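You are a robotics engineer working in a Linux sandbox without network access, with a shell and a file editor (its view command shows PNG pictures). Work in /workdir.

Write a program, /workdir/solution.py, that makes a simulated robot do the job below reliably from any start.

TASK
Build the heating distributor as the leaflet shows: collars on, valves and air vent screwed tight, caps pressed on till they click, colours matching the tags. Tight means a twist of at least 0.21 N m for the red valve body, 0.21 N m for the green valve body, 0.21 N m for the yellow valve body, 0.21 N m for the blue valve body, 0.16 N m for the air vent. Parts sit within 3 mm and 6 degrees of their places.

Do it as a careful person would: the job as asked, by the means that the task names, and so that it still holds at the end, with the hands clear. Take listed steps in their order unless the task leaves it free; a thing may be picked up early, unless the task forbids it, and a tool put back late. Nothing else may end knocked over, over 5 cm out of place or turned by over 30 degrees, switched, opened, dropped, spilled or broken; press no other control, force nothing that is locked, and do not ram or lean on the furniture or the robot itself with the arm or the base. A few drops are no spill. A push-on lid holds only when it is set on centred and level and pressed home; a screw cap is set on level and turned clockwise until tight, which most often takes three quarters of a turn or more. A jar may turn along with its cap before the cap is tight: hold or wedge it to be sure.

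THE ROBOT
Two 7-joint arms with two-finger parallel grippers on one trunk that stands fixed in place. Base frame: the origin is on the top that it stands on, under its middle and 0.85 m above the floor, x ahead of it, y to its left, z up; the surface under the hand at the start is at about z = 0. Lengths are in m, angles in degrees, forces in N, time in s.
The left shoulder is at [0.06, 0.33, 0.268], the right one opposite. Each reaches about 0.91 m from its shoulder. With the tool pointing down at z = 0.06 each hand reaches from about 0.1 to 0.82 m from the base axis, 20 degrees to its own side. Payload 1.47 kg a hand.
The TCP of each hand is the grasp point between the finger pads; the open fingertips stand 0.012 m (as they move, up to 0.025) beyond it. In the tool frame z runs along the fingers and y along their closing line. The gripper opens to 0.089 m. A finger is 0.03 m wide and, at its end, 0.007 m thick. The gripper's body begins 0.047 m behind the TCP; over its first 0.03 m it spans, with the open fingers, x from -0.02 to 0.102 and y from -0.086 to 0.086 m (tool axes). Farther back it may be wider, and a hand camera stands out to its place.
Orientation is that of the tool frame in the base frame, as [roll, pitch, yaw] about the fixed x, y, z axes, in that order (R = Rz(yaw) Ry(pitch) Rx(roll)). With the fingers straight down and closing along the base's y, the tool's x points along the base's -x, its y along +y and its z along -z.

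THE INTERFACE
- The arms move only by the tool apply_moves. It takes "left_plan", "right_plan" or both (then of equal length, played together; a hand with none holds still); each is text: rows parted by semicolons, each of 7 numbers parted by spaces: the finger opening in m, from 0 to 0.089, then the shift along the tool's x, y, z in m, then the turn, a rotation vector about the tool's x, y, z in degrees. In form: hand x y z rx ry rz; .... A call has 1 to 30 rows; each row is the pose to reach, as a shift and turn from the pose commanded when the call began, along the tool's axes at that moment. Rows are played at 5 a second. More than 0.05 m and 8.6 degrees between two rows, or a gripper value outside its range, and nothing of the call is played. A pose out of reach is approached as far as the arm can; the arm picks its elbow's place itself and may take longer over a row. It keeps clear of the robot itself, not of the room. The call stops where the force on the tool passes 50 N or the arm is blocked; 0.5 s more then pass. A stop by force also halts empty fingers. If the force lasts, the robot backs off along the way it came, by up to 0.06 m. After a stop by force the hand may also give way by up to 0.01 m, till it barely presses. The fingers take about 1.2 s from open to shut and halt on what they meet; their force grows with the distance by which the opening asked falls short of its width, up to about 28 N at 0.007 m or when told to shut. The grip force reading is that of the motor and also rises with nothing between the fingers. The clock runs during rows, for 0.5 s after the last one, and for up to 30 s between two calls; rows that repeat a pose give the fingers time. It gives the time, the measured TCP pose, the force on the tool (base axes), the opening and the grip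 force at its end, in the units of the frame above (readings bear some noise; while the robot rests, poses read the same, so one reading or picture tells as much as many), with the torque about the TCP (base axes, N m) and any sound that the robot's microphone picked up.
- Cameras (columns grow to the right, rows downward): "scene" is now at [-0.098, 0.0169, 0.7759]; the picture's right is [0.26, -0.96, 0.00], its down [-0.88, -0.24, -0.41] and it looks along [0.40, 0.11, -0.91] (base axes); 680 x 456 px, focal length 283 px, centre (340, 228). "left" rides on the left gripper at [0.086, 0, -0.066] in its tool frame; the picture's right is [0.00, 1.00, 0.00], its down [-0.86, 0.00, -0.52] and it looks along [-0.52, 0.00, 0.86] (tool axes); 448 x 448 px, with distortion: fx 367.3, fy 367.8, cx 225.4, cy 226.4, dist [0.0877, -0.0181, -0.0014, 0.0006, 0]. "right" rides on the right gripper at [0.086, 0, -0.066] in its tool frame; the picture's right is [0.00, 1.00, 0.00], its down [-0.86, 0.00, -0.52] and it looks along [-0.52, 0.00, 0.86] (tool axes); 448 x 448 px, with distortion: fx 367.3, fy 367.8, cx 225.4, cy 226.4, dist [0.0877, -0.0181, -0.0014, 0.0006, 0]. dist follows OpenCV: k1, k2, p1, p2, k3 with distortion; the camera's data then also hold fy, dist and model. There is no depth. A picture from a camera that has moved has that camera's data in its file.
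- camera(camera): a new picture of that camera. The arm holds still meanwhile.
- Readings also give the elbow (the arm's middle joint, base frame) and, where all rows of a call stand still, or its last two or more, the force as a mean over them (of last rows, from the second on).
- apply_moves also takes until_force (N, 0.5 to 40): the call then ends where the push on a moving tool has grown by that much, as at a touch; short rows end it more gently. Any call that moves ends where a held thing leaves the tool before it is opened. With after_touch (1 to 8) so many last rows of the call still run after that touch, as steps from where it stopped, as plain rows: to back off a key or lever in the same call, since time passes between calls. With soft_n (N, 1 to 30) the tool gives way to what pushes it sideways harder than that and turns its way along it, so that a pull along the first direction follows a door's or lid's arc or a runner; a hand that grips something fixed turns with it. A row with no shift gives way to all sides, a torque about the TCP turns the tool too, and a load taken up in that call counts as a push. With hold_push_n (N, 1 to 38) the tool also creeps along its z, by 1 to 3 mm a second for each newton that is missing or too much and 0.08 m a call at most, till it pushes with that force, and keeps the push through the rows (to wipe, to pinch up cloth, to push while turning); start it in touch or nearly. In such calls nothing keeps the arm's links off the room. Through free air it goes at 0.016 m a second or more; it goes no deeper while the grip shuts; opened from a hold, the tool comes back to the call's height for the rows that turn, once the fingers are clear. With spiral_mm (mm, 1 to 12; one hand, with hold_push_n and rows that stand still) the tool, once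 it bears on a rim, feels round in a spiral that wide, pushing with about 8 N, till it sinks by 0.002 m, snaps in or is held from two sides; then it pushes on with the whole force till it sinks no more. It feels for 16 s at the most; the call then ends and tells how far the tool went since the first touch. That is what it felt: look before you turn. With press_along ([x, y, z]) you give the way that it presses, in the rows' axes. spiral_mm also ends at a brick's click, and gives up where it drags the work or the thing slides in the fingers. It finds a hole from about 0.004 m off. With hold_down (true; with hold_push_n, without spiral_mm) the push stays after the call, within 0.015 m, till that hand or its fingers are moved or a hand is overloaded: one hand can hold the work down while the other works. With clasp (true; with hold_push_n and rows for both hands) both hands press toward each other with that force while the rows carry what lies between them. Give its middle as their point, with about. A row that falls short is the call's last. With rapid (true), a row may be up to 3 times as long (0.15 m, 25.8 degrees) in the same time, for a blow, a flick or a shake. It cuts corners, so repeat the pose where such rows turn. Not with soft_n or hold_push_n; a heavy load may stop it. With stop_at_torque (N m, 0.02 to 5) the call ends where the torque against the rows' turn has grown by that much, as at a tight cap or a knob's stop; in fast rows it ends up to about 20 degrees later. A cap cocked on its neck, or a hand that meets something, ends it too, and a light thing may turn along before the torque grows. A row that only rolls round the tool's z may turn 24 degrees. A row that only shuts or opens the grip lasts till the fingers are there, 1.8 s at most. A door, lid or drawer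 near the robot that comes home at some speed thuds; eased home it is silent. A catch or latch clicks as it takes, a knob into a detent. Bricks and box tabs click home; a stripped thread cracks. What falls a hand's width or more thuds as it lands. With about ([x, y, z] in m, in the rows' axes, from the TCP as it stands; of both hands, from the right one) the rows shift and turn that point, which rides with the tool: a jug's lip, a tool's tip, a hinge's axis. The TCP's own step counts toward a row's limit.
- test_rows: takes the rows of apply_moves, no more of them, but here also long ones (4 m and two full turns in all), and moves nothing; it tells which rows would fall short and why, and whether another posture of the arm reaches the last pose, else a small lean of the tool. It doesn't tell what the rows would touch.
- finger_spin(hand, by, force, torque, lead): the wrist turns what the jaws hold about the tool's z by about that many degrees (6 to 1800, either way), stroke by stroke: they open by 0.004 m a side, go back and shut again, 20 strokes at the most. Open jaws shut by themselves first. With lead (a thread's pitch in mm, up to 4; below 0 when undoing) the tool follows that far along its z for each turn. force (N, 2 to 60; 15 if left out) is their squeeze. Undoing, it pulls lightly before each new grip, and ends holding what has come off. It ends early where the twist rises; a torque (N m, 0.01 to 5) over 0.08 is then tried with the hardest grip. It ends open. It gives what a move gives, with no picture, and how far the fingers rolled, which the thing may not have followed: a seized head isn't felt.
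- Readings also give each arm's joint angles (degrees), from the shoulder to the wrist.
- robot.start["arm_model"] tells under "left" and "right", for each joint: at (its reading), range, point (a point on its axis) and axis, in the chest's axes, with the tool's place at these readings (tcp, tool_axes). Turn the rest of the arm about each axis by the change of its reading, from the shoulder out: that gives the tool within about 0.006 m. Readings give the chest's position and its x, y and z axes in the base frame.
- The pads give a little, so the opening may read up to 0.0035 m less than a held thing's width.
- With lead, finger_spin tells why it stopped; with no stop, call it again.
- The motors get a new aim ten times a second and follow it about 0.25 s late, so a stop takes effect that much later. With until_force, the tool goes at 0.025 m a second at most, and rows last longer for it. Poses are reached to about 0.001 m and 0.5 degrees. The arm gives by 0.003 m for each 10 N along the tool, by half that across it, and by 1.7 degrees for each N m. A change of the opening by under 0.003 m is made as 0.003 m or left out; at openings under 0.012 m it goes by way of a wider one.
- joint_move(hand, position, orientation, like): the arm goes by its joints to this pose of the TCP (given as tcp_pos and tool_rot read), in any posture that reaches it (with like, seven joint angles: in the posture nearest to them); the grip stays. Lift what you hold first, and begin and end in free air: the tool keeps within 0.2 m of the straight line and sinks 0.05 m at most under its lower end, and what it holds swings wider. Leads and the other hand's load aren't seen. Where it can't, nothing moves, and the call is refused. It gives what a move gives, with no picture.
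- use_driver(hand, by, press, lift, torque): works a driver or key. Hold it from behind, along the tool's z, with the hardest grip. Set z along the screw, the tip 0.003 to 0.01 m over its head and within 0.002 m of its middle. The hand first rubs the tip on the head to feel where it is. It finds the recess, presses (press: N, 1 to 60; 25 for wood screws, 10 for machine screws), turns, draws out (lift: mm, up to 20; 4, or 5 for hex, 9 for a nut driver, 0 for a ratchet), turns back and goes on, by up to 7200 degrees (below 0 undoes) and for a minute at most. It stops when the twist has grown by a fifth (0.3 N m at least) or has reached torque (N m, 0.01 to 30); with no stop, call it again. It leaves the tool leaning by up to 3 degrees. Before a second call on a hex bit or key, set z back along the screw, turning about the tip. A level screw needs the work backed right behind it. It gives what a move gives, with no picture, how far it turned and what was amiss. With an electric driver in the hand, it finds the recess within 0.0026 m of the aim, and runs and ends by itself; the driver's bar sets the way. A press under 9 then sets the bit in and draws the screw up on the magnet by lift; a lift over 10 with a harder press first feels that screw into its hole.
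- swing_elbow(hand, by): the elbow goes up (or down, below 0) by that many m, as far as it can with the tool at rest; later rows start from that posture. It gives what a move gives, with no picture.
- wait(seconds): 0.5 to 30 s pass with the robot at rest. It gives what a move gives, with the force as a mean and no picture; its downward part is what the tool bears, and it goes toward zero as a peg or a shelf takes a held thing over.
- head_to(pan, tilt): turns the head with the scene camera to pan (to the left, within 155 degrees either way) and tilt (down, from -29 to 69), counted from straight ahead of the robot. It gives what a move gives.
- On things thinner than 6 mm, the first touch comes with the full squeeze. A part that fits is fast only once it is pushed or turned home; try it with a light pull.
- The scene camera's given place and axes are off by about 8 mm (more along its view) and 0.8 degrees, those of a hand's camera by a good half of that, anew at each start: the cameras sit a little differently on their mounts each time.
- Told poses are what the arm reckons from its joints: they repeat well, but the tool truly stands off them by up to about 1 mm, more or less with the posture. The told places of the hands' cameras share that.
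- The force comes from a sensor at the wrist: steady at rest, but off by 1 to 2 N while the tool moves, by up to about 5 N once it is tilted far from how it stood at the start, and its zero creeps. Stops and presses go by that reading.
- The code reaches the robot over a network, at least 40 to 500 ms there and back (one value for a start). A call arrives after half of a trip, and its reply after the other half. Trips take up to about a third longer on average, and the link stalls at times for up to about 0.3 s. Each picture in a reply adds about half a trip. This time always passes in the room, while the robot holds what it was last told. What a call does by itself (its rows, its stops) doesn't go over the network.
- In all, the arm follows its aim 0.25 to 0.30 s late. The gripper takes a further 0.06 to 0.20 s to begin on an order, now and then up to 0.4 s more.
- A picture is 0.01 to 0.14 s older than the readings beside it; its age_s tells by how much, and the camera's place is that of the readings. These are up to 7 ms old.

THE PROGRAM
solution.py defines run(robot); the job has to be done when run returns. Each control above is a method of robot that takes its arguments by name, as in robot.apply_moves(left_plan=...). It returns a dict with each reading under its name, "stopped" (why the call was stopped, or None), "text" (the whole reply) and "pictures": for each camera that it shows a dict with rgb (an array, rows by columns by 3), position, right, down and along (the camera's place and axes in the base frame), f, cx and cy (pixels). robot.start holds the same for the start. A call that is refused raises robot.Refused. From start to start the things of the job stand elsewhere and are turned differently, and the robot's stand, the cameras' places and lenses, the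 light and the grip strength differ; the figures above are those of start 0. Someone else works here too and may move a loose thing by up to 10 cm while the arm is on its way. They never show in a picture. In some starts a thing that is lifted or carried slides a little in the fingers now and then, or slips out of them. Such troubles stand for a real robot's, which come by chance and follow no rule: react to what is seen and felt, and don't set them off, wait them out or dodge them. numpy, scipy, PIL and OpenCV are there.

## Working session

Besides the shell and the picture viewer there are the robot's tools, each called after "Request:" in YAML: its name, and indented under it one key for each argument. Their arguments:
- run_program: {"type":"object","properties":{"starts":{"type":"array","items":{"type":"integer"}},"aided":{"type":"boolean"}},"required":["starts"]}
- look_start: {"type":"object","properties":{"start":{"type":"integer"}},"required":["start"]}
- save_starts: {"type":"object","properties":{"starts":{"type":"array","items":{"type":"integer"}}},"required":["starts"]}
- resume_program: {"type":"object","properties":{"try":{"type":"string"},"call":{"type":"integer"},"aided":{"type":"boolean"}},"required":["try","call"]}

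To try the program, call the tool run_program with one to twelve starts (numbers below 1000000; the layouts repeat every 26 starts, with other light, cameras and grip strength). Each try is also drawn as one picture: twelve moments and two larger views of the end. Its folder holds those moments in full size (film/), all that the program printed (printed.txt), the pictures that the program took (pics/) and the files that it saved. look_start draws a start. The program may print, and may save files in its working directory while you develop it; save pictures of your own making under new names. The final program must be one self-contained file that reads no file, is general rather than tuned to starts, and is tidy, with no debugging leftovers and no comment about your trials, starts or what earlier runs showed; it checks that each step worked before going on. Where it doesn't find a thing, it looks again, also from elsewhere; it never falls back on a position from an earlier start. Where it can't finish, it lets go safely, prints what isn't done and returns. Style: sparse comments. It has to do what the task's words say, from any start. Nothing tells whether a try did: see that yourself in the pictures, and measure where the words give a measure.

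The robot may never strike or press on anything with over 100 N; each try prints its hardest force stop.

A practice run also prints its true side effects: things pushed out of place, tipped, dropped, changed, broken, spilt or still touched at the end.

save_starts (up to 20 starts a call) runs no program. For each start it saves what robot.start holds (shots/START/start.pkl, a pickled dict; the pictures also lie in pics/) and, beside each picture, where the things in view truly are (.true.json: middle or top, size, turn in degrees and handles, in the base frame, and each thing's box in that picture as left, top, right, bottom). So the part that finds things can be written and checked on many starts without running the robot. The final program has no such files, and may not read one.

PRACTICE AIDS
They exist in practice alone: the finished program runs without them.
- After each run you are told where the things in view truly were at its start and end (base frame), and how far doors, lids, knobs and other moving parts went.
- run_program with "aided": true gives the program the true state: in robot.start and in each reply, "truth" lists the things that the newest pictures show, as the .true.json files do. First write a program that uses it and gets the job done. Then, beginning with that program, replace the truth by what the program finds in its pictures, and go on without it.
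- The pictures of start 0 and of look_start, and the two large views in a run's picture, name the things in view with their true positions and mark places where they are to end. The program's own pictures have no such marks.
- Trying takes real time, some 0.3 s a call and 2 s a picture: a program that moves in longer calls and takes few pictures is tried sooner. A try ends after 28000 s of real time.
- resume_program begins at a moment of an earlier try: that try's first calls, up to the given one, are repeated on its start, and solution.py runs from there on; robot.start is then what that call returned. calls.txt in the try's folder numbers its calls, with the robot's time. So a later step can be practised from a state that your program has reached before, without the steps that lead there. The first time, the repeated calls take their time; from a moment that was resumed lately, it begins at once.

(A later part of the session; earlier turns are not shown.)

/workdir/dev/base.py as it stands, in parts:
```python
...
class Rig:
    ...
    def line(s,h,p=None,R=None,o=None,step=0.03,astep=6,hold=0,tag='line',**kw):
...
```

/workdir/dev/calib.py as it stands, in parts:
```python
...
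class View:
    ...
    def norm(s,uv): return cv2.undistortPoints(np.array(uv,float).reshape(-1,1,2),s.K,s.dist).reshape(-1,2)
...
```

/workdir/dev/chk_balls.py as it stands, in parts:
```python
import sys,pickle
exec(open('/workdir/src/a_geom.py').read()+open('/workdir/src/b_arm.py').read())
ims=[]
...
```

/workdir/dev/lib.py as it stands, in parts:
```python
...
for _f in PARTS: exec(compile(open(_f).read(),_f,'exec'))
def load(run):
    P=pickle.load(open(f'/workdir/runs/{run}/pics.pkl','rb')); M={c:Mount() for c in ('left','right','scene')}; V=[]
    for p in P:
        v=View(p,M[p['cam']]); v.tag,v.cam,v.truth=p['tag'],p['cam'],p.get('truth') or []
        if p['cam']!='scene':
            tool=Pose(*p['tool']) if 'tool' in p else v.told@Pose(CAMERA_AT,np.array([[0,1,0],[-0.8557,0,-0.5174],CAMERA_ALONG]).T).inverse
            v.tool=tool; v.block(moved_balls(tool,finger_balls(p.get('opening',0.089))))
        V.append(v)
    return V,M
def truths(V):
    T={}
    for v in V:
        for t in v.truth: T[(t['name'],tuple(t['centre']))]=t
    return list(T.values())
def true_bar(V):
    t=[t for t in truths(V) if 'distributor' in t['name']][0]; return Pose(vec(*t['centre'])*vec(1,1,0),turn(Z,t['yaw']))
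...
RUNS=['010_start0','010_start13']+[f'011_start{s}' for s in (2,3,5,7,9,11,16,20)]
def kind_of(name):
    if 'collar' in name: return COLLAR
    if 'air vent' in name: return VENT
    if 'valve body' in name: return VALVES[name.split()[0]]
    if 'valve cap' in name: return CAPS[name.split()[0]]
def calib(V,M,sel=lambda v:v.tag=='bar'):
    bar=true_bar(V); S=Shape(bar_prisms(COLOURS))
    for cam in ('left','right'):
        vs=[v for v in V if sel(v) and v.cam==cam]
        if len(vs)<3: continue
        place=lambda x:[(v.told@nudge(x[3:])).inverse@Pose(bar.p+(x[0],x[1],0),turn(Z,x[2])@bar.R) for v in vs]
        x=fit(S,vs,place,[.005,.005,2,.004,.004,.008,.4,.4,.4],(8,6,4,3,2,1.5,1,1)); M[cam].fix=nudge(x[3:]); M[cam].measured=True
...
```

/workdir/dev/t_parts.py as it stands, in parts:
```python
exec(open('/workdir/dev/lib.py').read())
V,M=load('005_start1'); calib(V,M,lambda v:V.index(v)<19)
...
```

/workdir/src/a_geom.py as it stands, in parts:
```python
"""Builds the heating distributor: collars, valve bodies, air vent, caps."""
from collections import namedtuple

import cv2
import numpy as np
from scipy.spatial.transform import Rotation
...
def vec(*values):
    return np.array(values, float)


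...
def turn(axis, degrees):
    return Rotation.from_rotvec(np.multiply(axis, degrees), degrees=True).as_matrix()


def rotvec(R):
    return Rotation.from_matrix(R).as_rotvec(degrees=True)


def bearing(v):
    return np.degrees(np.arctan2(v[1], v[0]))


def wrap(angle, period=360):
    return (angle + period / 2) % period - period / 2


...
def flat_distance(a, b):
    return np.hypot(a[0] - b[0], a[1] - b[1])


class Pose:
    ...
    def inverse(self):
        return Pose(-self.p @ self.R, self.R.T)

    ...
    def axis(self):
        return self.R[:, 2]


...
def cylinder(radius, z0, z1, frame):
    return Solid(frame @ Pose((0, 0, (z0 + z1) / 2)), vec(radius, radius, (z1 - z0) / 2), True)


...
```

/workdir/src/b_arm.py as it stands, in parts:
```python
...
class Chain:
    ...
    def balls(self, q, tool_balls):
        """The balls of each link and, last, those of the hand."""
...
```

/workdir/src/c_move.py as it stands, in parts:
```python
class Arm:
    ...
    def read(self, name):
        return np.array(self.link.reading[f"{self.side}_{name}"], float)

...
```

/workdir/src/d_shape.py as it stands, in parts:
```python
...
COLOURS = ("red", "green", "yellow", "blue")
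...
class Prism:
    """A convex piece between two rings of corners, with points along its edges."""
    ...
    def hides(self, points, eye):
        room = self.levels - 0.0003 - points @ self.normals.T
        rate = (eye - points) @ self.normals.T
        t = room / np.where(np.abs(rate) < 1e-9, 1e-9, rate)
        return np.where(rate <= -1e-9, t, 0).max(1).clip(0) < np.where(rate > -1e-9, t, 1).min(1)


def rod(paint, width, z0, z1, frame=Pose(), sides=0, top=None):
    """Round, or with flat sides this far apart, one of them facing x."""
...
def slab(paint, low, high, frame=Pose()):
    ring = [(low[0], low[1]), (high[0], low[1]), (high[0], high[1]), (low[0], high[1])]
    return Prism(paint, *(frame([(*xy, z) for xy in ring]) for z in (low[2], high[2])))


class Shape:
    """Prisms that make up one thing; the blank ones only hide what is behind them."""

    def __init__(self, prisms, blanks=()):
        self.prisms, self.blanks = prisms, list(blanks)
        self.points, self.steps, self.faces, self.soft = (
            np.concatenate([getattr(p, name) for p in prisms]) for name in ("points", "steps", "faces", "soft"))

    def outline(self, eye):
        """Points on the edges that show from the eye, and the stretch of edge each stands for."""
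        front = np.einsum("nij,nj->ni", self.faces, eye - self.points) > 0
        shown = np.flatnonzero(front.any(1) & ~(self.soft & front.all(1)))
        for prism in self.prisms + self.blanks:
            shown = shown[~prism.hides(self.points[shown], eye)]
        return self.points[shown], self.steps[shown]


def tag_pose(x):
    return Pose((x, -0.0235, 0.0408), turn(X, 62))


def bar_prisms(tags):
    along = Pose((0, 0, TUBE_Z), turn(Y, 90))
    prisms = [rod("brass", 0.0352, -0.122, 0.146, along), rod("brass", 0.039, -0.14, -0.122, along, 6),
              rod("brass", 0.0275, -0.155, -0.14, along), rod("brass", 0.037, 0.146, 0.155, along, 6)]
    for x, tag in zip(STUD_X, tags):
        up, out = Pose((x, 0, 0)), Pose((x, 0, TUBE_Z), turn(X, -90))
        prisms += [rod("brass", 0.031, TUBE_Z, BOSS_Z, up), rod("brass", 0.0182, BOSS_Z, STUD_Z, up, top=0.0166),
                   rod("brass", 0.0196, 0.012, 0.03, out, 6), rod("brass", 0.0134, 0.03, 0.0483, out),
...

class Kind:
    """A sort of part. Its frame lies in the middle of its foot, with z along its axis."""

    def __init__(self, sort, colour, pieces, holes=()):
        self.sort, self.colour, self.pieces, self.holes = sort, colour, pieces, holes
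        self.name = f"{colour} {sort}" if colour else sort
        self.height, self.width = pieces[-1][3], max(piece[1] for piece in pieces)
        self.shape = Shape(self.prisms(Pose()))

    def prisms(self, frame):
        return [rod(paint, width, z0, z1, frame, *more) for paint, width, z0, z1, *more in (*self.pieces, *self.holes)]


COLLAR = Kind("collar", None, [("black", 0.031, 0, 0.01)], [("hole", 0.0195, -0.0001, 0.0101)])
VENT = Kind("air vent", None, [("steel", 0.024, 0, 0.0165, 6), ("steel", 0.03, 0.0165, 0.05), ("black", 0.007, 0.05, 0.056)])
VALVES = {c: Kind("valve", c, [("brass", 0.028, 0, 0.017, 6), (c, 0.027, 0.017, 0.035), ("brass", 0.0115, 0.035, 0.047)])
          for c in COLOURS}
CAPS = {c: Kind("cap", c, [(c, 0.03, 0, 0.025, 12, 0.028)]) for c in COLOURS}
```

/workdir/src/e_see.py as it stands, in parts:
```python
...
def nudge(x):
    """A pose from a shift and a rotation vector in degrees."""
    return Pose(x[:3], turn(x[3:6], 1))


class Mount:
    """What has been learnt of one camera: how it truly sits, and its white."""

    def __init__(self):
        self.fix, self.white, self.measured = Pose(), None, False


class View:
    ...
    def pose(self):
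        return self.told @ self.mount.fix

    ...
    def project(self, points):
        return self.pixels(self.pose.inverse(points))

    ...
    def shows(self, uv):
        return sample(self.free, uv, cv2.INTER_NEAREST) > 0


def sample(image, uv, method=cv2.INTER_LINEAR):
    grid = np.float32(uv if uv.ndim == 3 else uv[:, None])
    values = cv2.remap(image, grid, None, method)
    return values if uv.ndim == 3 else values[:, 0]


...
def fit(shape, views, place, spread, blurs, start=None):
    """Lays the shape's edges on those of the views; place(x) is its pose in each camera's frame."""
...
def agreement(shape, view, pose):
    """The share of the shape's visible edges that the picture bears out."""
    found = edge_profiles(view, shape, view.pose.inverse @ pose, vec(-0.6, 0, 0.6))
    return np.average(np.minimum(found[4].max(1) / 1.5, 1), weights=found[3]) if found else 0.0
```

View /tmp/m.png

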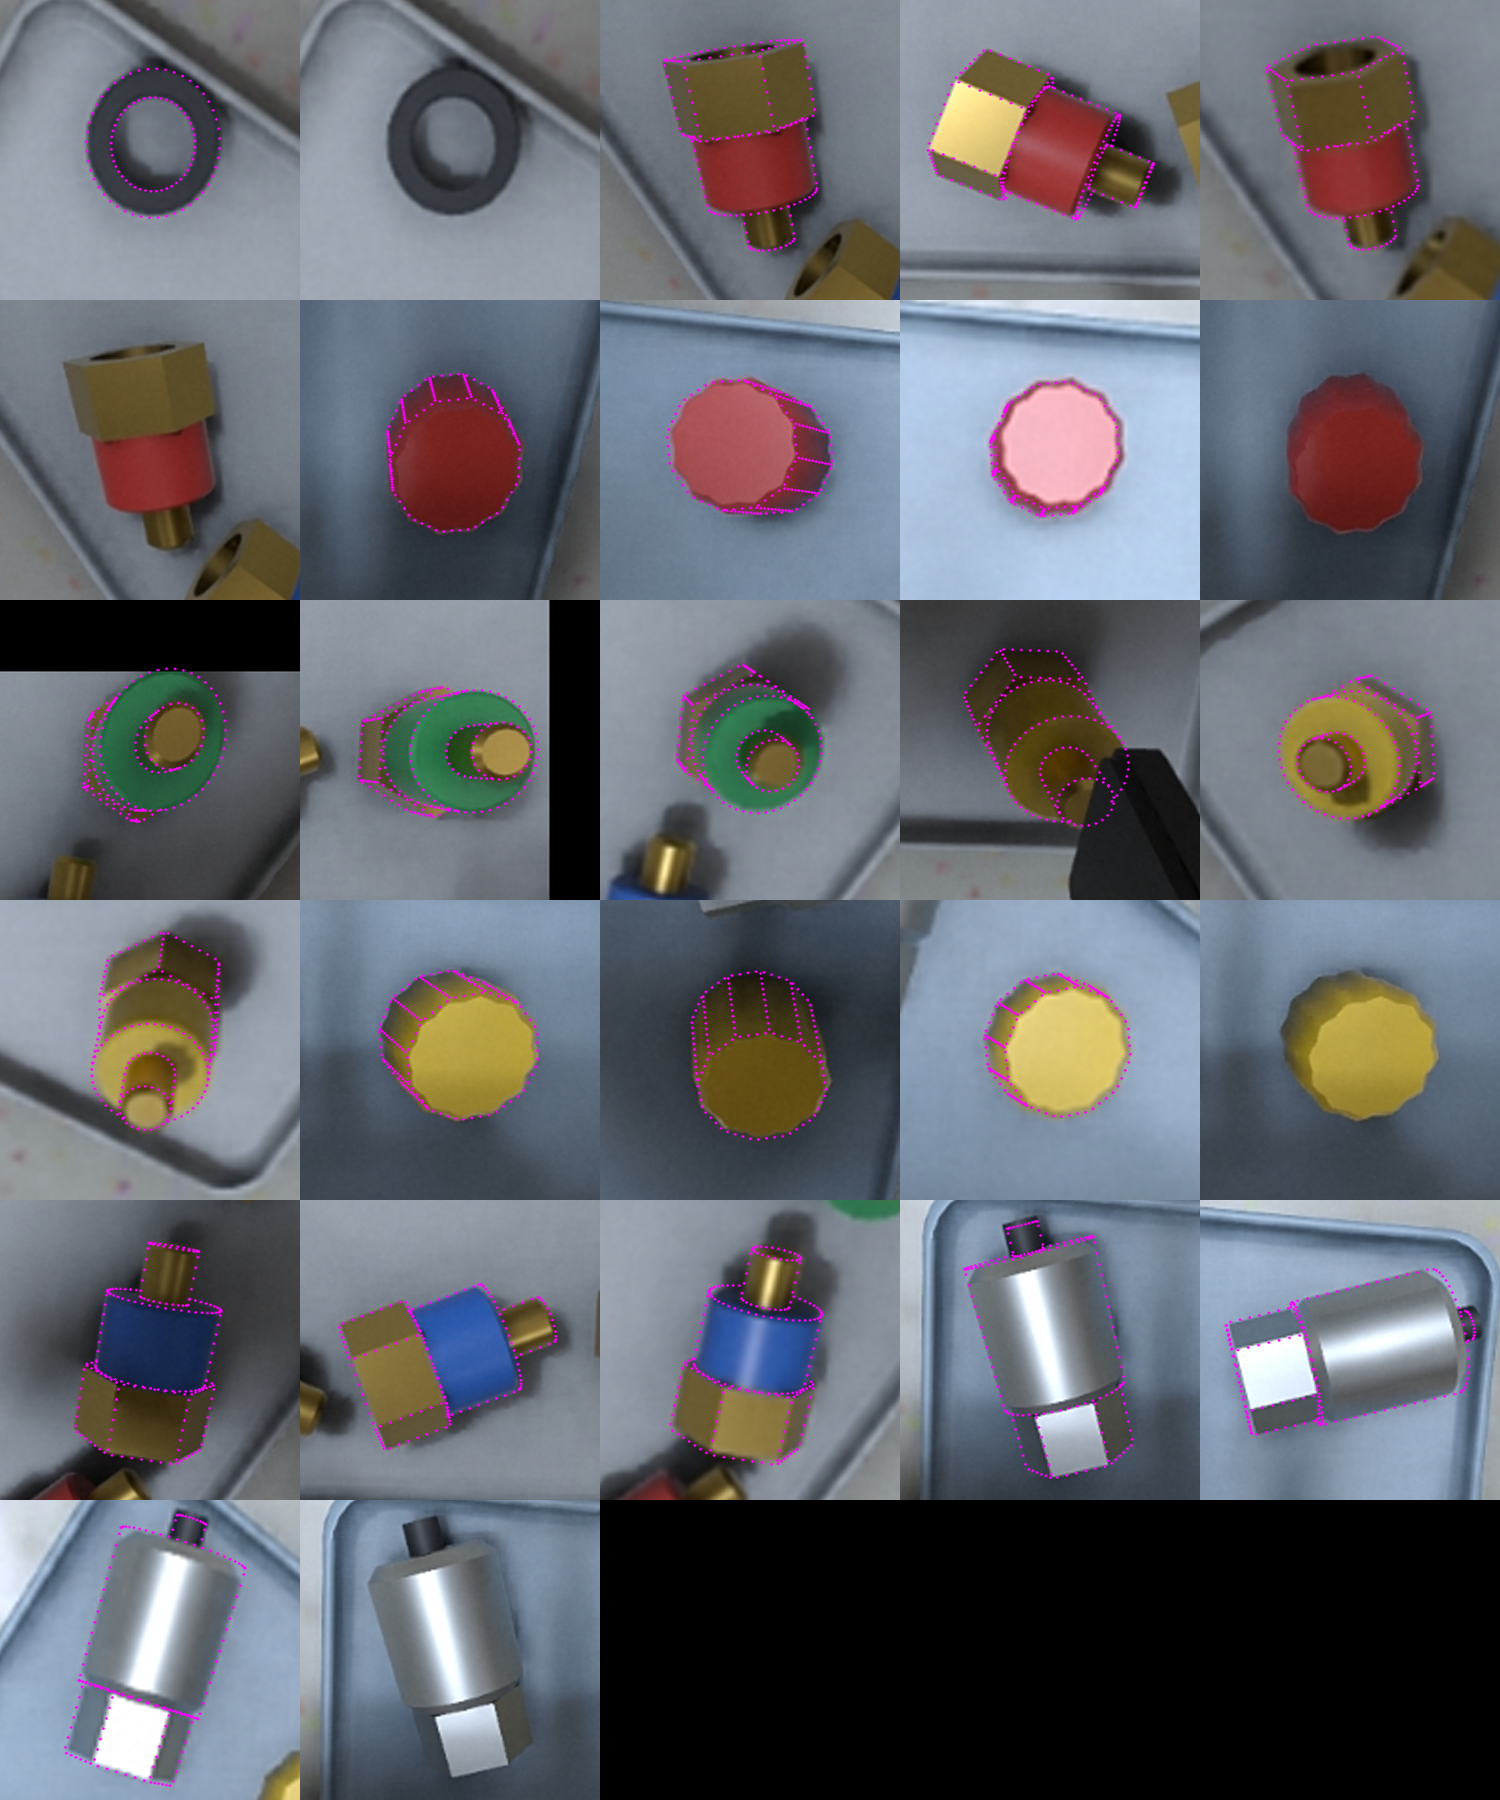

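```bash
cd /workdir; python - <<'EOF'
s=open('src/d_shape.py').read()
a=s.index('class Shape:'); b=s.index('def tag_pose')
s=s[:a]+'''class Shape:
    """The prisms whose edges show and, where they differ, those that hide what lies behind."""

    def __init__(self, prisms, solid=None):
        self.solid = solid or prisms
        self.points, self.steps, self.faces, self.soft = (
            np.concatenate([getattr(p, name) for p in prisms]) for name in ("points", "steps", "faces", "soft"))

    def outline(self, eye):
        """Points on the edges that show from the eye, and the stretch of edge each stands for."""
        front = np.einsum("nij,nj->ni", self.faces, eye - self.points) > 0
        shown = np.flatnonzero(front.any(1) & ~(self.soft & front.all(1)))
        for prism in self.solid:
            shown = shown[~prism.hides(self.points[shown], eye)]
        return self.points[shown], self.steps[shown]


def ring(paint, width, bore, height):
    inner = rod(paint, bore, 0, height)
    inner.faces = inner.faces * (-1, -1, 1)
    pieces = []
    for angle in range(0, 360, 30):
        foot = np.array([turn(Z, angle + a)[:, 0] * w / 2 for a, w in ((-17, width), (17, width), (17, bore), (-17, bore))])
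        pieces.append(Prism(paint, 1.02 * foot, 1.02 * foot + height * Z))
    return Shape([rod(paint, width, 0, height), inner], pieces)


'''+s[b:]
s=s[:s.index('class Kind:')]+'''class Kind:
    """A sort of part. Its frame lies in the middle of its foot, with z along its axis."""

    def __init__(self, sort, colour, pieces, shape=None):
        self.sort, self.colour, self.pieces = sort, colour, pieces
        self.name = f"{colour} {sort}" if colour else sort
        self.height, self.width = max(piece[3] for piece in pieces), max(piece[1] for piece in pieces)
        self.shape = shape or Shape(self.prisms(Pose()))

    def prisms(self, frame):
        return [rod(paint, width, z0, z1, frame, *more) for paint, width, z0, z1, *more in self.pieces]


COLLAR = Kind("collar", None, [("black", 0.031, 0, 0.01)], ring("black", 0.031, 0.0195, 0.01))
VENT = Kind("air vent", None, [("steel", 0.024, 0, 0.016, 6), ("steel", 0.026, 0.016, 0.018, 0, 0.03), ("steel", 0.03, 0.018, 0.046),
                               ("steel", 0.03, 0.046, 0.0495, 0, 0.022), ("black", 0.0085, 0.0495, 0.056)])
VALVES = {c: Kind("valve", c, [("brass", 0.028, 0, 0.017, 6), (c, 0.027, 0.017, 0.035), ("brass", 0.0112, 0.035, 0.047)])
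          for c in COLOURS}
CAPS = {c: Kind("cap", c, [(c, 0.0297, 0, 0.025, 0, 0.0277)]) for c in COLOURS}
'''
open('src/d_shape.py','w').write(s)
EOF
cat > dev/t_truth.py <<'EOF'
exec(open('/workdir/dev/lib.py').read())
out={}; stats={}
for r in RUNS:
    V,M=load(r); calib(V,M); G=[]
    for c in ('left','right'):
        px=np.concatenate([v.rgb[::4,::4].reshape(-1,3) for v in V if v.cam==c and v.tag=='sweep'] or [np.ones((1,3))]).astype(float)
        M[c].white=np.median(px/px.mean(1,keepdims=True).clip(1),0)
    print(r,[M[c].white.round(2).tolist() for c in ('left','right')],[(t['name'][6:10],t['centre'][:2],t['yaw'],t['size']) for t in truths(V) if 'tray' in t['name'] or 'leaflet' in t['name']])
    for t in truths(V):
        k=kind_of(t['name'])
        if not k: continue
        c=vec(*t['centre']); lying=(t.get('tilt') or 0)>45
        vs=[v for v in V if v.cam!='scene' and v.mount.measured and v.shows(v.project(c)[None])[0] and np.abs(v.project(c)-224).max()<200 and v.pose.inverse(c)[2]<0.5]
        if not vs: continue
        best=None
        for yaw in ([t['yaw']] if k is not VENT else range(0,360,20)):
          for roll in (0,20,40):
            R=turn(Z,yaw)@(turn(Y,90) if lying else np.eye(3))@turn(Z,roll)
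            P=Pose(c,R); mid=Pose((0,0,-k.height/2))
            x=fit(k.shape,vs,lambda x:[v.pose.inverse@P@nudge(x)@mid for v in vs],[.001,.001,.001,3,3,10],(2,1.5,1,1))
            Q=P@nudge(x)@mid; s=np.mean([agreement(k.shape,v,Q) for v in vs])
            if best is None or s>best[0]: best=(s,Q)
        s,Q=best; G.append((k.name,Q.p,Q.R,s))
        for v in vs:
            lab=np.zeros(v.free.shape,np.uint8); pr=sorted(k.shape.solid,key=lambda p:Q(p.corners)[:,2].max()); names=['']+sorted({p.paint for p in pr})
            for p in pr: cv2.fillConvexPoly(lab,cv2.convexHull(np.int32(np.round(v.project(Q(p.corners))))),names.index(p.paint))
            for i,n in enumerate(names):
                if i:
                    m=cv2.erode(np.uint8(lab==i),np.ones((3,3)))*v.free>0
                    stats.setdefault(n,[]).append(cv2.GaussianBlur(v.rgb,(0,0),0.8)[m]/v.mount.white)
            m=(cv2.dilate(np.uint8(lab>0),np.ones((15,15)))>0)&(cv2.dilate(np.uint8(lab>0),np.ones((7,7)))==0)&(v.free>0)
            stats.setdefault('tray'+('B' if k.sort in('cap','air vent') else 'G'),[]).append(cv2.GaussianBlur(v.rgb,(0,0),0.8)[m]/v.mount.white)
    out[r]=dict(parts=G,fix={c:(M[c].fix.p,M[c].fix.R,M[c].measured) for c in ('left','right')})
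    print('   ',len(G),np.round([g[3] for g in G],2))
pickle.dump(out,open('/workdir/dev/gt.pkl','wb'))
for n,L in stats.items():
    a=np.concatenate(L); h=cv2.cvtColor(np.float32(a[None]/255),cv2.COLOR_RGB2HSV)[0]; hue=wrap(h[:,0]-100)+100
    q=(2,10,50,90,98); print(n,len(a),'hue',np.percentile(hue,q).round(),'sat',np.percentile(h[:,1],q).round(2),'val',np.percentile(h[:,2],q).round(2))
EOF
python dev/t_truth.py
```

```text
010_start0 [[1.08, 1.0, 0.92], [1.07, 0.99, 0.94]] [('blue', [0.286, -0.203], -93.0, [0.29, 0.18, 0.012]), ('t', [0.281, -0.586], -93.0, [0.42, 0.193, 0.265]), ('grey', [0.273, 0.491], -91.0, [0.29, 0.18, 0.012])]
    13 [0.81 0.76 0.9  0.66 0.78 0.96 0.7  1.   0.88 0.97 0.66 0.55 0.72]
010_start13 [[1.02, 1.01, 0.97], [1.04, 1.0, 0.96]] [('t', [0.299, -0.377], -91.0, [0.42, 0.193, 0.265]), ('grey', [0.269, 0.708], -96.0, [0.29, 0.18, 0.012]), ('blue', [0.275, 0.002], -92.0, [0.29, 0.18, 0.012])]
    13 [0.81 0.77 0.76 0.75 0.68 1.   0.8  0.92 0.77 1.   0.83 0.94 0.53]
011_start2 [[1.11, 1.01, 0.88], [1.03, 1.0, 0.96]] [('blue', [0.269, -0.496], -89.0, [0.29, 0.18, 0.012]), ('t', [0.265, -0.885], -91.0, [0.42, 0.193, 0.265]), ('grey', [0.281, 0.19], -93.0, [0.29, 0.18, 0.012])]
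    13 [0.82 0.9  0.89 0.58 0.75 0.83 0.83 0.93 0.76 0.97 0.8  0.99 0.57]
011_start3 [[1.07, 1.01, 0.92], [1.01, 1.01, 0.97]] [('blue', [0.281, -0.308], -90.0, [0.29, 0.18, 0.012]), ('t', [0.296, -0.682], -90.0, [0.42, 0.193, 0.265]), ('grey', [0.286, 0.397], -85.0, [0.29, 0.18, 0.012])]
    13 [0.84 0.69 0.76 0.68 0.9  0.69 0.98 0.73 1.   0.71 0.94 0.62 0.72]
011_start5 [[1.05, 1.01, 0.93], [1.05, 1.01, 0.95]] [('t', [0.296, -0.682], -90.0, [0.42, 0.193, 0.265]), ('grey', [0.296, 0.405], -90.0, [0.29, 0.18, 0.012])]
    13 [0.86 0.8  0.72 0.74 0.71 0.95 0.71 0.88 0.8  0.97 0.85 0.95 0.44]
011_start7 [[1.0, 1.02, 0.98], [1.02, 1.0, 0.97]] [('t', [0.263, -0.67], -91.0, [0.42, 0.193, 0.265]), ('grey', [0.291, 0.401], -91.0, [0.29, 0.18, 0.012])]
    13 [0.73 0.87 0.69 0.78 0.63 0.96 0.77 1.   0.66 1.   0.77 0.97 0.53]
011_start9 [[1.06, 1.01, 0.94], [1.03, 1.01, 0.96]] [('t', [0.296, -0.732], -90.0, [0.42, 0.193, 0.265]), ('blue', [0.296, -0.365], -90.0, [0.29, 0.18, 0.012])]
    13 [0.85 0.7  0.79 0.68 0.77 0.94 0.87 0.99 0.7  0.98 0.8  0.98 0.61]
011_start11 [[1.07, 1.0, 0.93], [1.02, 1.0, 0.98]] [('blue', [0.296, -0.415], -90.0, [0.29, 0.18, 0.012]), ('t', [0.286, -0.786], -91.0, [0.42, 0.193, 0.265]), ('grey', [0.296, 0.305], -90.0, [0.29, 0.18, 0.012])]
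    13 [0.74 0.71 0.8  0.76 0.61 0.94 0.87 1.   0.2  0.98 0.81 0.98 0.62]
011_start16 [[1.04, 1.0, 0.96], [1.0, 1.01, 0.99]] [('blue', [0.27, -0.239], -91.0, [0.29, 0.18, 0.012]), ('t', [0.285, -0.627], -92.0, [0.42, 0.193, 0.265]), ('grey', [0.268, 0.421], -101.0, [0.29, 0.18, 0.012])]
    13 [0.82 0.79 0.77 0.9  0.96 0.79 0.99 0.68 0.96 0.76 0.96 0.62 0.83]
011_start20 [[1.13, 1.0, 0.87], [1.03, 1.0, 0.97]] [('blue', [0.286, -0.49], -93.0, [0.29, 0.18, 0.012]), ('t', [0.281, -0.869], -90.0, [0.42, 0.193, 0.265]), ('grey', [0.288, 0.205], -91.0, [0.29, 0.18, 0.012])]
    13 [0.78 0.82 0.86 0.68 0.79 0.99 0.75 0.94 0.75 0.75 0.94 0.99 0.57]
black 27662 hue [199. 218. 224. 239. 258.] sat [0.04 0.06 0.11 0.21 0.23] val [0.08 0.12 0.26 0.4  0.54]
trayG 83616 hue [ 40. 216. 220. 225. 234.] sat [0.02 0.06 0.1  0.2  0.22] val [0.28 0.41 0.6  0.72 0.81]
brass 19497 hue [ 16.  38.  43.  49. 221.] sat [0.04 0.2  0.51 0.66 0.83] val [0.19 0.31 0.45 0.73 0.88]
red 16830 hue [-25.  -9.  -2.   2.  33.] sat [0.19 0.35 0.53 0.64 0.67] val [0.21 0.31 0.56 0.73 0.77]
trayB 48340 hue [ 73. 213. 215. 216. 219.] sat [0.04 0.19 0.22 0.25 0.29] val [0.3  0.46 0.61 0.74 0.82]
green 11069 hue [109. 140. 147. 156. 169.] sat [0.24 0.28 0.47 0.58 0.64] val [0.24 0.31 0.49 0.64 0.76]
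yellow 11226 hue [42. 44. 47. 49. 53.] sat [0.24 0.37 0.59 0.73 0.78] val [0.3  0.4  0.65 0.84 0.88]
blue 12581 hue [ 69. 220. 221. 223. 225.] sat [0.04 0.43 0.59 0.69 0.73] val [0.18 0.37 0.62 0.78 0.92]
steel 17020 hue [ 45. 208. 214. 221. 230.] sat [0.01 0.04 0.09 0.23 0.28] val [0.27 0.34 0.46 0.74 0.91]
```

```bash
cd /workdir; python - <<'EOF'
s=open('src/a_geom.py').read()
s=s.replace("from collections import namedtuple\n","from collections import namedtuple\nfrom functools import cached_property\nfrom itertools import permutations, product\n")
open('src/a_geom.py','w').write(s)
s=open('src/e_see.py').read()
a=s.index('class Mount:'); b=s.index('def sample(')
s=s[:a]+'''def ramp(value, none, full):
    return np.clip((value - none) / (full - none), 0, 1)


class Mount:
    """How a hand's camera truly sits, against its told place."""

    def __init__(self):
        self.fix, self.measured = Pose(), False


class View:
    def __init__(self, picture, mount):
        self.mount, self.rgb = mount, picture["rgb"]
        axes = np.array([picture[name] for name in ("right", "down", "along")]).T
        self.told = Pose(picture["position"], Rotation.from_matrix(axes).as_matrix())
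        self.focal, self.centre = vec(picture["f"], picture.get("fy", picture["f"])), vec(picture["cx"], picture["cy"])
        self.dist = np.array(picture.get("dist", np.zeros(5)), float)
        self.free = np.zeros(self.rgb.shape[:2], np.uint8)
        self.free[3:-3, 3:-3] = 1

    @property
    def pose(self):
        return self.told @ self.mount.fix

    @cached_property
    def edges(self):
        """Edge strength against that round about, as a vector at twice the angle of the edge's normal."""
        image = cv2.GaussianBlur(self.rgb.astype(np.float32), (0, 0), 0.7)
        image = image @ np.float32([[0.33, 1.2, 0.5], [0.34, -1.2, 0.5], [0.33, 0, -1]])
        gx, gy = (cv2.Sobel(image, -1, *order, scale=0.125) for order in ((1, 0), (0, 1)))
        xx, xy, yy = (cv2.GaussianBlur((a * b).sum(2), (0, 0), 0.6) for a, b in ((gx, gx), (gx, gy), (gy, gy)))
        level = cv2.GaussianBlur(xx + yy, (0, 0), 4) + 2 * np.median(xx + yy) + 0.5
        return np.float32(np.dstack([xx - yy, 2 * xy]) / level[..., None])

    @cached_property
    def paints(self):
        """How much each pixel looks like each paint, from 0 to 1."""
        image = cv2.GaussianBlur(self.rgb, (0, 0), 0.9)
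        size = int(self.scale(self.on_plane(self.centre, 0)) * 0.08 / 8) * 2 + 1
        ground = cv2.resize(cv2.medianBlur(image[::4, ::4].copy(), int(np.clip(size, 9, 61))), image.shape[1::-1])
        (hue, strength, light), (_, ground_strength, ground_light) = (
            cv2.split(cv2.cvtColor((np.float32(i) + 3) / 258, cv2.COLOR_RGB2HSV)) for i in (image, ground))
        shade = np.log(light / ground_light)

        def coloured(middle, width, weakest):
            return ramp(np.abs(wrap(hue - middle)), width + 8, width) * ramp(strength, weakest, weakest + 0.12)

        gold = coloured(46, 11, 0.22)
        glare = ramp(light, 0.88, 0.97) * ramp(np.abs(hue - 52), 30, 20) * ramp(strength, 0.04, 0.14)
        differs = np.maximum(ramp(np.abs(shade), 0.08, 0.25), ramp(ground_strength - strength, 0.04, 0.11))
        return dict(red=coloured(-4, 11, 0.17), green=coloured(145, 22, 0.14), blue=coloured(222, 10, 0.3),
                    yellow=gold, brass=np.maximum(gold, glare),
                    black=ramp(shade, -0.15, -0.45) * ramp(strength, 0.42, 0.3), steel=differs * ramp(strength, 0.32, 0.22))

    def pixels(self, local):
        """Where points given in the camera's frame show."""
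        xy = (local[..., :2] / np.maximum(local[..., 2:], 0.01)).clip(-1.2, 1.2)
        x, y, (k1, k2, p1, p2, k3) = xy[..., 0], xy[..., 1], self.dist
        r = x * x + y * y
        g = 1 + r * (k1 + r * (k2 + r * k3))
        bent = np.stack([x * g + 2 * p1 * x * y + p2 * (r + 2 * x * x), y * g + 2 * p2 * x * y + p1 * (r + 2 * y * y)], -1)
        return bent * self.focal + self.centre

    def project(self, points):
        return self.pixels(self.pose.inverse(points))

    def on_plane(self, uv, z):
        xy = cv2.undistortPoints(((uv - self.centre) / self.focal).reshape(1, 1, 2), np.eye(3), self.dist)
        pose = self.pose
        ray = pose.R @ np.r_[xy.ravel(), 1]
        return pose.p + ray * (z - pose.p[2]) / min(ray[2], -0.05)

    def scale(self, point):
        """Pixels to the metre at the point."""
        return self.focal[0] / max(self.pose.inverse(point)[2], 0.03)

    def block(self, balls):
        """Marks what lies behind these balls as unseen."""
        local = self.pose.inverse(balls[:, :3])
        for uv, depth, radius in zip(self.pixels(local), local[:, 2], balls[:, 3]):
            if depth > 0.03 and np.abs(uv - self.centre).max() < 400:
                cv2.circle(self.free, tuple(map(int, uv)), int(1.15 * self.focal[0] * radius / depth + 5), 0, -1)

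    def shows(self, uv):
        return sample(self.free, uv, cv2.INTER_NEAREST) > 0


'''+s[b:]
s+='''

def stencil(prisms, pose, project):
    """The corner of the patch that the prisms cover, and where each paint shows in it."""
    corners = [pose(prism.corners) for prism in prisms]
    drawn = np.split(project(np.vstack(corners)), np.cumsum([len(c) for c in corners])[:-1])
    corner = np.floor(np.vstack(drawn).min(0)).astype(int)
    patch = np.zeros(np.ceil(np.vstack(drawn).max(0) - corner + 1).astype(int)[::-1], np.uint8)
    paints = sorted({prism.paint for prism in prisms})
    for i in np.argsort([c[:, 2].max() for c in corners]):
        hull = cv2.convexHull(np.int32((drawn[i] - corner) * 16))
        cv2.fillConvexPoly(patch, hull, paints.index(prisms[i].paint) + 1, shift=4)
    return corner, {paint: np.float32(patch == i + 1) for i, paint in enumerate(paints)}


def window(image, corner, size):
    """A piece of the image, filled up with zeros beyond its borders."""
    return cv2.warpAffine(image, np.float32([[1, 0, -corner[0]], [0, 1, -corner[1]]]), tuple(map(int, size)), flags=cv2.INTER_NEAREST)


def peaks(image, apart, least, most):
    image, found = image.copy(), []
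    while len(found) < most:
        _, height, _, where = cv2.minMaxLoc(image)
        if height < least:
            break
        found.append(vec(*where))
        cv2.circle(image, where, int(apart), float(least) - 1, -1)
    return found
'''
open('src/e_see.py','w').write(s)
EOF
cat > src/f_find.py <<'EOF'
# ---------------------------------------------------------------- finding things

WORK_X, WORK_Y = (0.03, 0.47), (-0.85, 1.0)
TRAY_HALF, TRAY_FLOOR, TRAY_RIM = vec(0.145, 0.09), 0.004, 0.012


def tray_rims():
    (x, y), rims = TRAY_HALF, []
    for side in (-1, 1):
        rims += [(vec(-x + 0.008, side * (y - 0.002) - 0.002, 0), vec(x - 0.008, side * (y - 0.002) + 0.002, TRAY_RIM)),
                 (vec(side * (x - 0.002) - 0.002, -y + 0.008, 0), vec(side * (x - 0.002) + 0.002, y - 0.008, TRAY_RIM))]
    return rims


TRAY = Shape([slab("tray", *rim) for rim in tray_rims()])


def on_table(x, y, yaw):
    return Pose((x, y, 0), turn(Z, yaw))


def fit_flat(shape, views, pose, blurs, spread=(0.008, 0.008, 3)):
    """The pose, shifted and turned on the table to fit the views."""
    x = fit(shape, views, lambda x: [v.pose.inverse @ pose @ on_table(*x) for v in views], spread, blurs)
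    return pose @ on_table(*x)


class Plan:
    """The work area as a map, laid together from several views."""

    STEP = 0.003

    def __init__(self, z):
        xs, ys = (np.arange(low - 0.17, high + 0.17, self.STEP) for low, high in (WORK_X, WORK_Y))
        self.grid = np.dstack([*np.meshgrid(xs, ys), np.full((len(ys), len(xs)), z)])

    def lay(self, views, layer):
        total, count = 0, 1e-3
        for view in views:
            uv = view.project(self.grid)
            seen = np.float32(view.shows(uv))[..., None]
            total, count = total + layer(view, uv) * seen, count + seen
        return np.float32(total / count)

    def matches(self, layers, template, yaws, most):
        """The best places of a template, which is drawn for each yaw about its own middle."""
        found = []
        for yaw in yaws:
            drawn = template(yaw)
            score = cv2.matchTemplate(layers, drawn, cv2.TM_CCORR)
            for u, v in peaks(score, 0.04 / self.STEP, 0, most):
                middle = self.grid[int(v) + len(drawn) // 2, int(u) + len(drawn) // 2]
                found.append((score[int(v), int(u)], on_table(*middle[:2], yaw)))
        return [pose for _, pose in sorted(found, key=lambda entry: -entry[0])]


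def distinct(poses, most, apart, degrees):
    kept = []
    for pose in poses:
        if all(flat_distance(pose.p, k.p) > apart or np.linalg.norm(rotvec(pose.R.T @ k.R)) > degrees for k in kept):
            kept.append(pose)
            if len(kept) == most:
                break
    return kept


def viewing(views, point, margin=230):
    return [v for v in views if np.abs(v.project(point) - v.centre).max() < margin]


def find_bar(shape, views):
    """The bar's likeliest pose in these views, and how well it fits."""
    plan, size = Plan(TUBE_Z), 113

    def layer(view, uv):
        paints = view.paints
        tags = np.max([paints[colour] for colour in ("red", "green", "blue")], 0)
        return sample(cv2.GaussianBlur(np.dstack([paints["brass"] - 0.35, tags - 0.15]), (0, 0), 1.5), uv)

    def template(yaw):
        corner, masks = stencil(shape.solid, on_table(0, 0, yaw), lambda p: p[:, :2] / plan.STEP + size // 2)
        tags = sum(mask for paint, mask in masks.items() if paint in COLOURS)
        return window(np.dstack([masks["brass"], 2 * tags]), -corner, (size, size))

    best = (None, 0)
    for pose in distinct(plan.matches(plan.lay(views, layer), template, range(0, 360, 5), 2), 5, 0.03, 25):
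        near = viewing(views, pose.p, 300)
        if near:
            pose = fit_flat(shape, near, pose, (9, 6, 4, 3, 2, 1.5), (0.015, 0.015, 5))
            quality = max(agreement(shape, v, fit_flat(shape, [v], pose, (3, 2, 1.2))) for v in near)
            best = max(best, (pose, quality), key=lambda entry: entry[1])
    return best


def find_trays(views):
    plan, size = Plan(0.008), 121

    def layer(view, uv):
        picture = View(dict(rgb=sample(cv2.GaussianBlur(view.rgb, (0, 0), 1), uv), position=np.zeros(3),
                            right=X, down=Y, along=Z, f=1, cx=0, cy=0), None)
        return picture.edges / (1 + np.linalg.norm(picture.edges, axis=2, keepdims=True))

    def template(yaw):
        drawn, R = np.zeros((size, size, 2), np.float32), turn(Z, yaw)[:2, :2]
        corners = (vec((1, 1), (-1, 1), (-1, -1), (1, -1)) * (TRAY_HALF - 0.002)) @ R.T / plan.STEP + size // 2
        for a, b in zip(corners, np.roll(corners, 1, 0)):
            double = np.radians(2 * bearing(b - a) + 180)
            cv2.line(drawn, np.int32(a * 16), np.int32(b * 16), (np.cos(double), np.sin(double)), 2, shift=4)
        return cv2.GaussianBlur(drawn, (0, 0), 0.8)

    trays = []
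    for pose in distinct(plan.matches(plan.lay(views, layer), template, range(0, 180, 3), 3), 5, 0.12, 360):
        near = viewing(views, pose.p, 300)
        if near:
            pose = fit_flat(TRAY, near, pose, (4, 3, 2, 1.5, 1.2))
            trays.append((np.mean([agreement(TRAY, v, pose) for v in viewing(near, pose.p) or near]), pose))
    return sorted(trays, key=lambda entry: -entry[0])


def resting(kind):
    """The ways a part can rest with its middle over the origin, each with the yaws that look different."""
    middle = Pose((0, 0, -kind.height / 2))
    ways = [(Pose(), [0])]
    if kind is not COLLAR:
        ways.append((Pose((0, 0, kind.width / 2), turn(Y, 90)) @ middle, range(0, 360, 15)))
    return ways


class Part:
    def __init__(self, kind, pose, merit=0.0):
        self.kind, self.pose, self.merit, self.doubt, self.failures = kind, pose, merit, 0, 0

    @property
    def middle(self):
        return self.pose((0, 0, self.kind.height / 2))

    @property
    def upright(self):
        return self.pose.axis[2] > 0.9

    def solids(self):
        return [cylinder(width / (1.8 if more[:1] == [6] else 2), z0, z1, self.pose) for _, width, z0, z1, *more in self.kind.pieces]


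def judge(view, kind, pose, evidence):
    """The part at this pose, with the merit that the picture gives it; None where it doesn't bear it out."""
    corner, masks = stencil(kind.shape.solid, pose, view.project)
    size = next(iter(masks.values())).shape[::-1]
    area = sum(mask.sum() for mask in masks.values())
    seen = (window(evidence["open"], corner, size) * sum(masks.values())).sum() / area
    gains = {paint: (window(evidence[paint], corner, size) * mask).sum() for paint, mask in masks.items()}
    painted, outlined = sum(gains.values()) / area, agreement(kind.shape, view, pose)
    part = Part(kind, pose, (painted + 2 * (outlined - 0.4)) * area / (0.03 * view.scale(pose.p)) ** 2)
    part.info = (seen, painted, outlined, gains[kind.colour] / masks[kind.colour].sum() if kind.colour else 1)
    return part


def find_part(view, kind, spot, floor, evidence):
    """The best pose for a part of this kind near a spot in the picture."""
    centre = view.on_plane(spot, 0.02)
    centre[2] = floor(centre)
    reach, guesses = int(0.022 * view.scale(centre)), []
    for way, yaws in resting(kind):
        for yaw in yaws:
            pose = Pose(centre, turn(Z, yaw)) @ way
            corner, masks = stencil(kind.shape.solid, pose, view.project)
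            score = sum(cv2.matchTemplate(window(evidence[paint], corner - reach, np.add(mask.shape[::-1], 2 * reach)), mask, cv2.TM_CCORR)
                        for paint, mask in masks.items())
            _, height, _, shift = cv2.minMaxLoc(score)
            middle = Part(kind, pose).middle
            moved = view.on_plane(view.project(middle) + shift - reach, middle[2])
            moved[2] += floor(moved) - centre[2]
            guesses.append((height, pose + (moved - middle)))
    guesses.sort(key=lambda guess: -guess[0])
    if guesses[0][0] <= 0:
        return None
    parts = []
    for guess in distinct([pose for height, pose in guesses if height > 0.6 * guesses[0][0]], 3, 1, 50):
        middle, lying = Part(kind, guess).middle, abs(guess.axis[2]) < 0.5
        faceted = kind is VENT or kind.sort == "valve"
        for roll in (0, 30) if faceted and (kind is VENT or not lying) else (0,):
            def place(x):
                return Pose(middle + (x[0], x[1], 0), turn(Z, x[2])) @ (guess + -middle) @ Pose(R=turn(Z, roll + x[3]))

            blur = view.scale(middle) * 0.002
            x = fit(kind.shape, [view], lambda x: [view.pose.inverse @ place(x)], (0.004, 0.004, 12 if lying else 0.1, 15 if faceted else 0.1),
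                    (max(blur, 2), max(0.7 * blur, 1.5), 1.3, 1))
            parts.append(judge(view, kind, place(x), evidence))
    return max(parts, key=lambda part: part.merit)


def find_parts(view, kinds, floor, taken):
    """The loose parts of these kinds that show, leaving out what the prisms in taken cover."""
    visible = view.free.copy()
    for prism in taken:
        cv2.fillConvexPoly(visible, cv2.convexHull(np.int32(view.project(prism))), 0)
    visible = np.float32(cv2.erode(visible, np.ones((5, 5))))
    evidence = {paint: (2 * likeness - 1) * visible for paint, likeness in view.paints.items()} | {"open": visible}
    size = max(int(0.022 * view.scale(view.on_plane(view.centre, 0.02))), 3)
    found = []
    for kind in kinds:
        paint = kind.colour or kind.pieces[0][0]
        span = int(1.35 * size) if kind is COLLAR else size
        crowd = cv2.blur(view.paints[paint] * visible, (span, span))
        for spot in peaks(crowd, 1.3 * size, 0.25, 10 if kind.colour in (None, "yellow") else 4):
            if WORK_X[0] < view.on_plane(spot, 0.02)[0] < WORK_X[1]:
                found.append(find_part(view, kind, spot, floor, evidence))
    return sorted(filter(None, found), key=lambda part: -part.merit)
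EOF
sed -i 's/^def load(run):/def load(run,fixed=False):/' dev/lib.py
python - <<'EOF'
s=open('/workdir/dev/lib.py').read()
s=s.replace("    return V,M\n","""    if fixed:
        for c,(p,R,m) in pickle.load(open('/workdir/dev/gt.pkl','rb'))[run]['fix'].items(): M[c].fix,M[c].measured=Pose(p,R),m
    return V,M
""",1)
open('/workdir/dev/lib.py','w').write(s)
EOF
cat > dev/t_find1.py <<'EOF'
exec(open('/workdir/dev/lib.py').read())
S=Shape(bar_prisms(COLOURS))
for r in RUNS:
    V,M=load(r); sw=[v for v in V if v.tag=='sweep']; b=true_bar(V); t=time.time()
    p,q=find_bar(S,sw); t1=time.time()-t
    V,M=load(r,True); sw=[v for v in V if v.tag=='sweep']; t=time.time(); T=find_trays(sw); t2=time.time()-t
    tt=[t for t in truths(V) if 'tray' in t['name']]
    def err(p):
        e=[(flat_distance(p.p,t['centre']),t) for t in tt]; d,t=min(e,key=lambda e:e[0])
        return f"{d*1e3:.1f}mm {wrap(bearing(p.R[:,0])-t['yaw'],180):.1f}" if d<0.05 else f"({p.p[0]:.2f},{p.p[1]:.2f})"
    print(r,'bar',((p.p-b.p)*1e3).round(1)[:2],round(rotvec(p.R@b.R.T)[2],1),round(q,2),f'{t1:.1f}s | {t2:.1f}s',[f'{q:.2f} {err(p)}' for q,p in T])
EOF
python dev/t_find1.py
```

```text
010_start0 bar [-1.1  4.9] -0.3 0.87 2.8s | 1.1s ['0.81 0.9mm 0.3', '0.74 0.9mm -0.3', '0.54 (0.15,0.84)', '0.48 (0.36,0.79)', '0.23 (0.28,0.61)']
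010_start13 bar [ 2.4 -2.2] -0.2 0.71 2.3s | 1.1s ['0.75 4.6mm 0.3', '0.70 1.2mm -0.1', '0.31 (0.36,-0.55)', '0.29 (0.41,0.35)', '0.26 (0.16,0.81)']
011_start2 bar [-200.1  899.2] 1.5 0.19 2.1s | 1.0s ['0.77 1.6mm 0.0', '0.74 0.9mm -0.2', '0.23 (0.28,0.31)', '0.22 (0.22,0.79)', '0.20 (0.34,0.77)']
011_start3 bar [ 2.8 -4.2] -0.8 0.74 2.1s | 1.1s ['0.80 1.5mm -0.2', '0.75 2.5mm 0.2', '0.25 (0.15,-0.59)', '0.24 (0.19,0.82)', '0.18 (0.32,0.77)']
011_start5 bar [  6.7 686.8] -128.2 0.16 2.0s | 1.1s ['0.77 3.5mm 0.2', '0.76 (0.29,-0.31)', '0.39 (0.36,-0.54)', '0.35 (0.14,0.82)', '0.28 (0.32,0.76)']
011_start7 bar [-79.8 748.1] -57.1 0.14 2.0s | 1.1s ['0.77 (0.27,-0.28)', '0.73 0.3mm 0.1', '0.41 (0.35,0.51)', '0.23 (0.19,0.82)', '0.16 (0.32,0.76)']
011_start9 bar [ 1.  -4.3] 0.5 0.63 2.2s | 1.1s ['0.80 1.5mm -0.1', '0.72 (0.29,0.34)', '0.38 (0.30,0.46)', '0.30 (0.39,0.78)', '0.29 (0.15,0.78)']
011_start11 bar [-2.5 -0.6] 0.2 0.66 2.4s | 1.1s ['0.80 2.2mm -0.3', '0.76 2.1mm -0.2', '0.40 (0.35,0.41)', '0.32 (0.35,-0.54)', '0.25 (0.38,0.74)']
011_start16 bar [2.5 1.5] 0.1 0.94 2.2s | 1.1s ['0.73 1.8mm 0.2', '0.73 1.8mm 0.7', '0.42 (0.15,0.79)', '0.32 (0.28,0.56)', '0.31 (0.31,0.18)']
011_start20 bar [-2.   6.6] 0.0 0.7 3.1s | 1.1s ['0.81 1.9mm -0.3', '0.74 2.0mm 0.4', '0.34 (0.34,0.31)', '0.33 (0.30,-0.36)', '0.20 (0.19,0.79)']
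```

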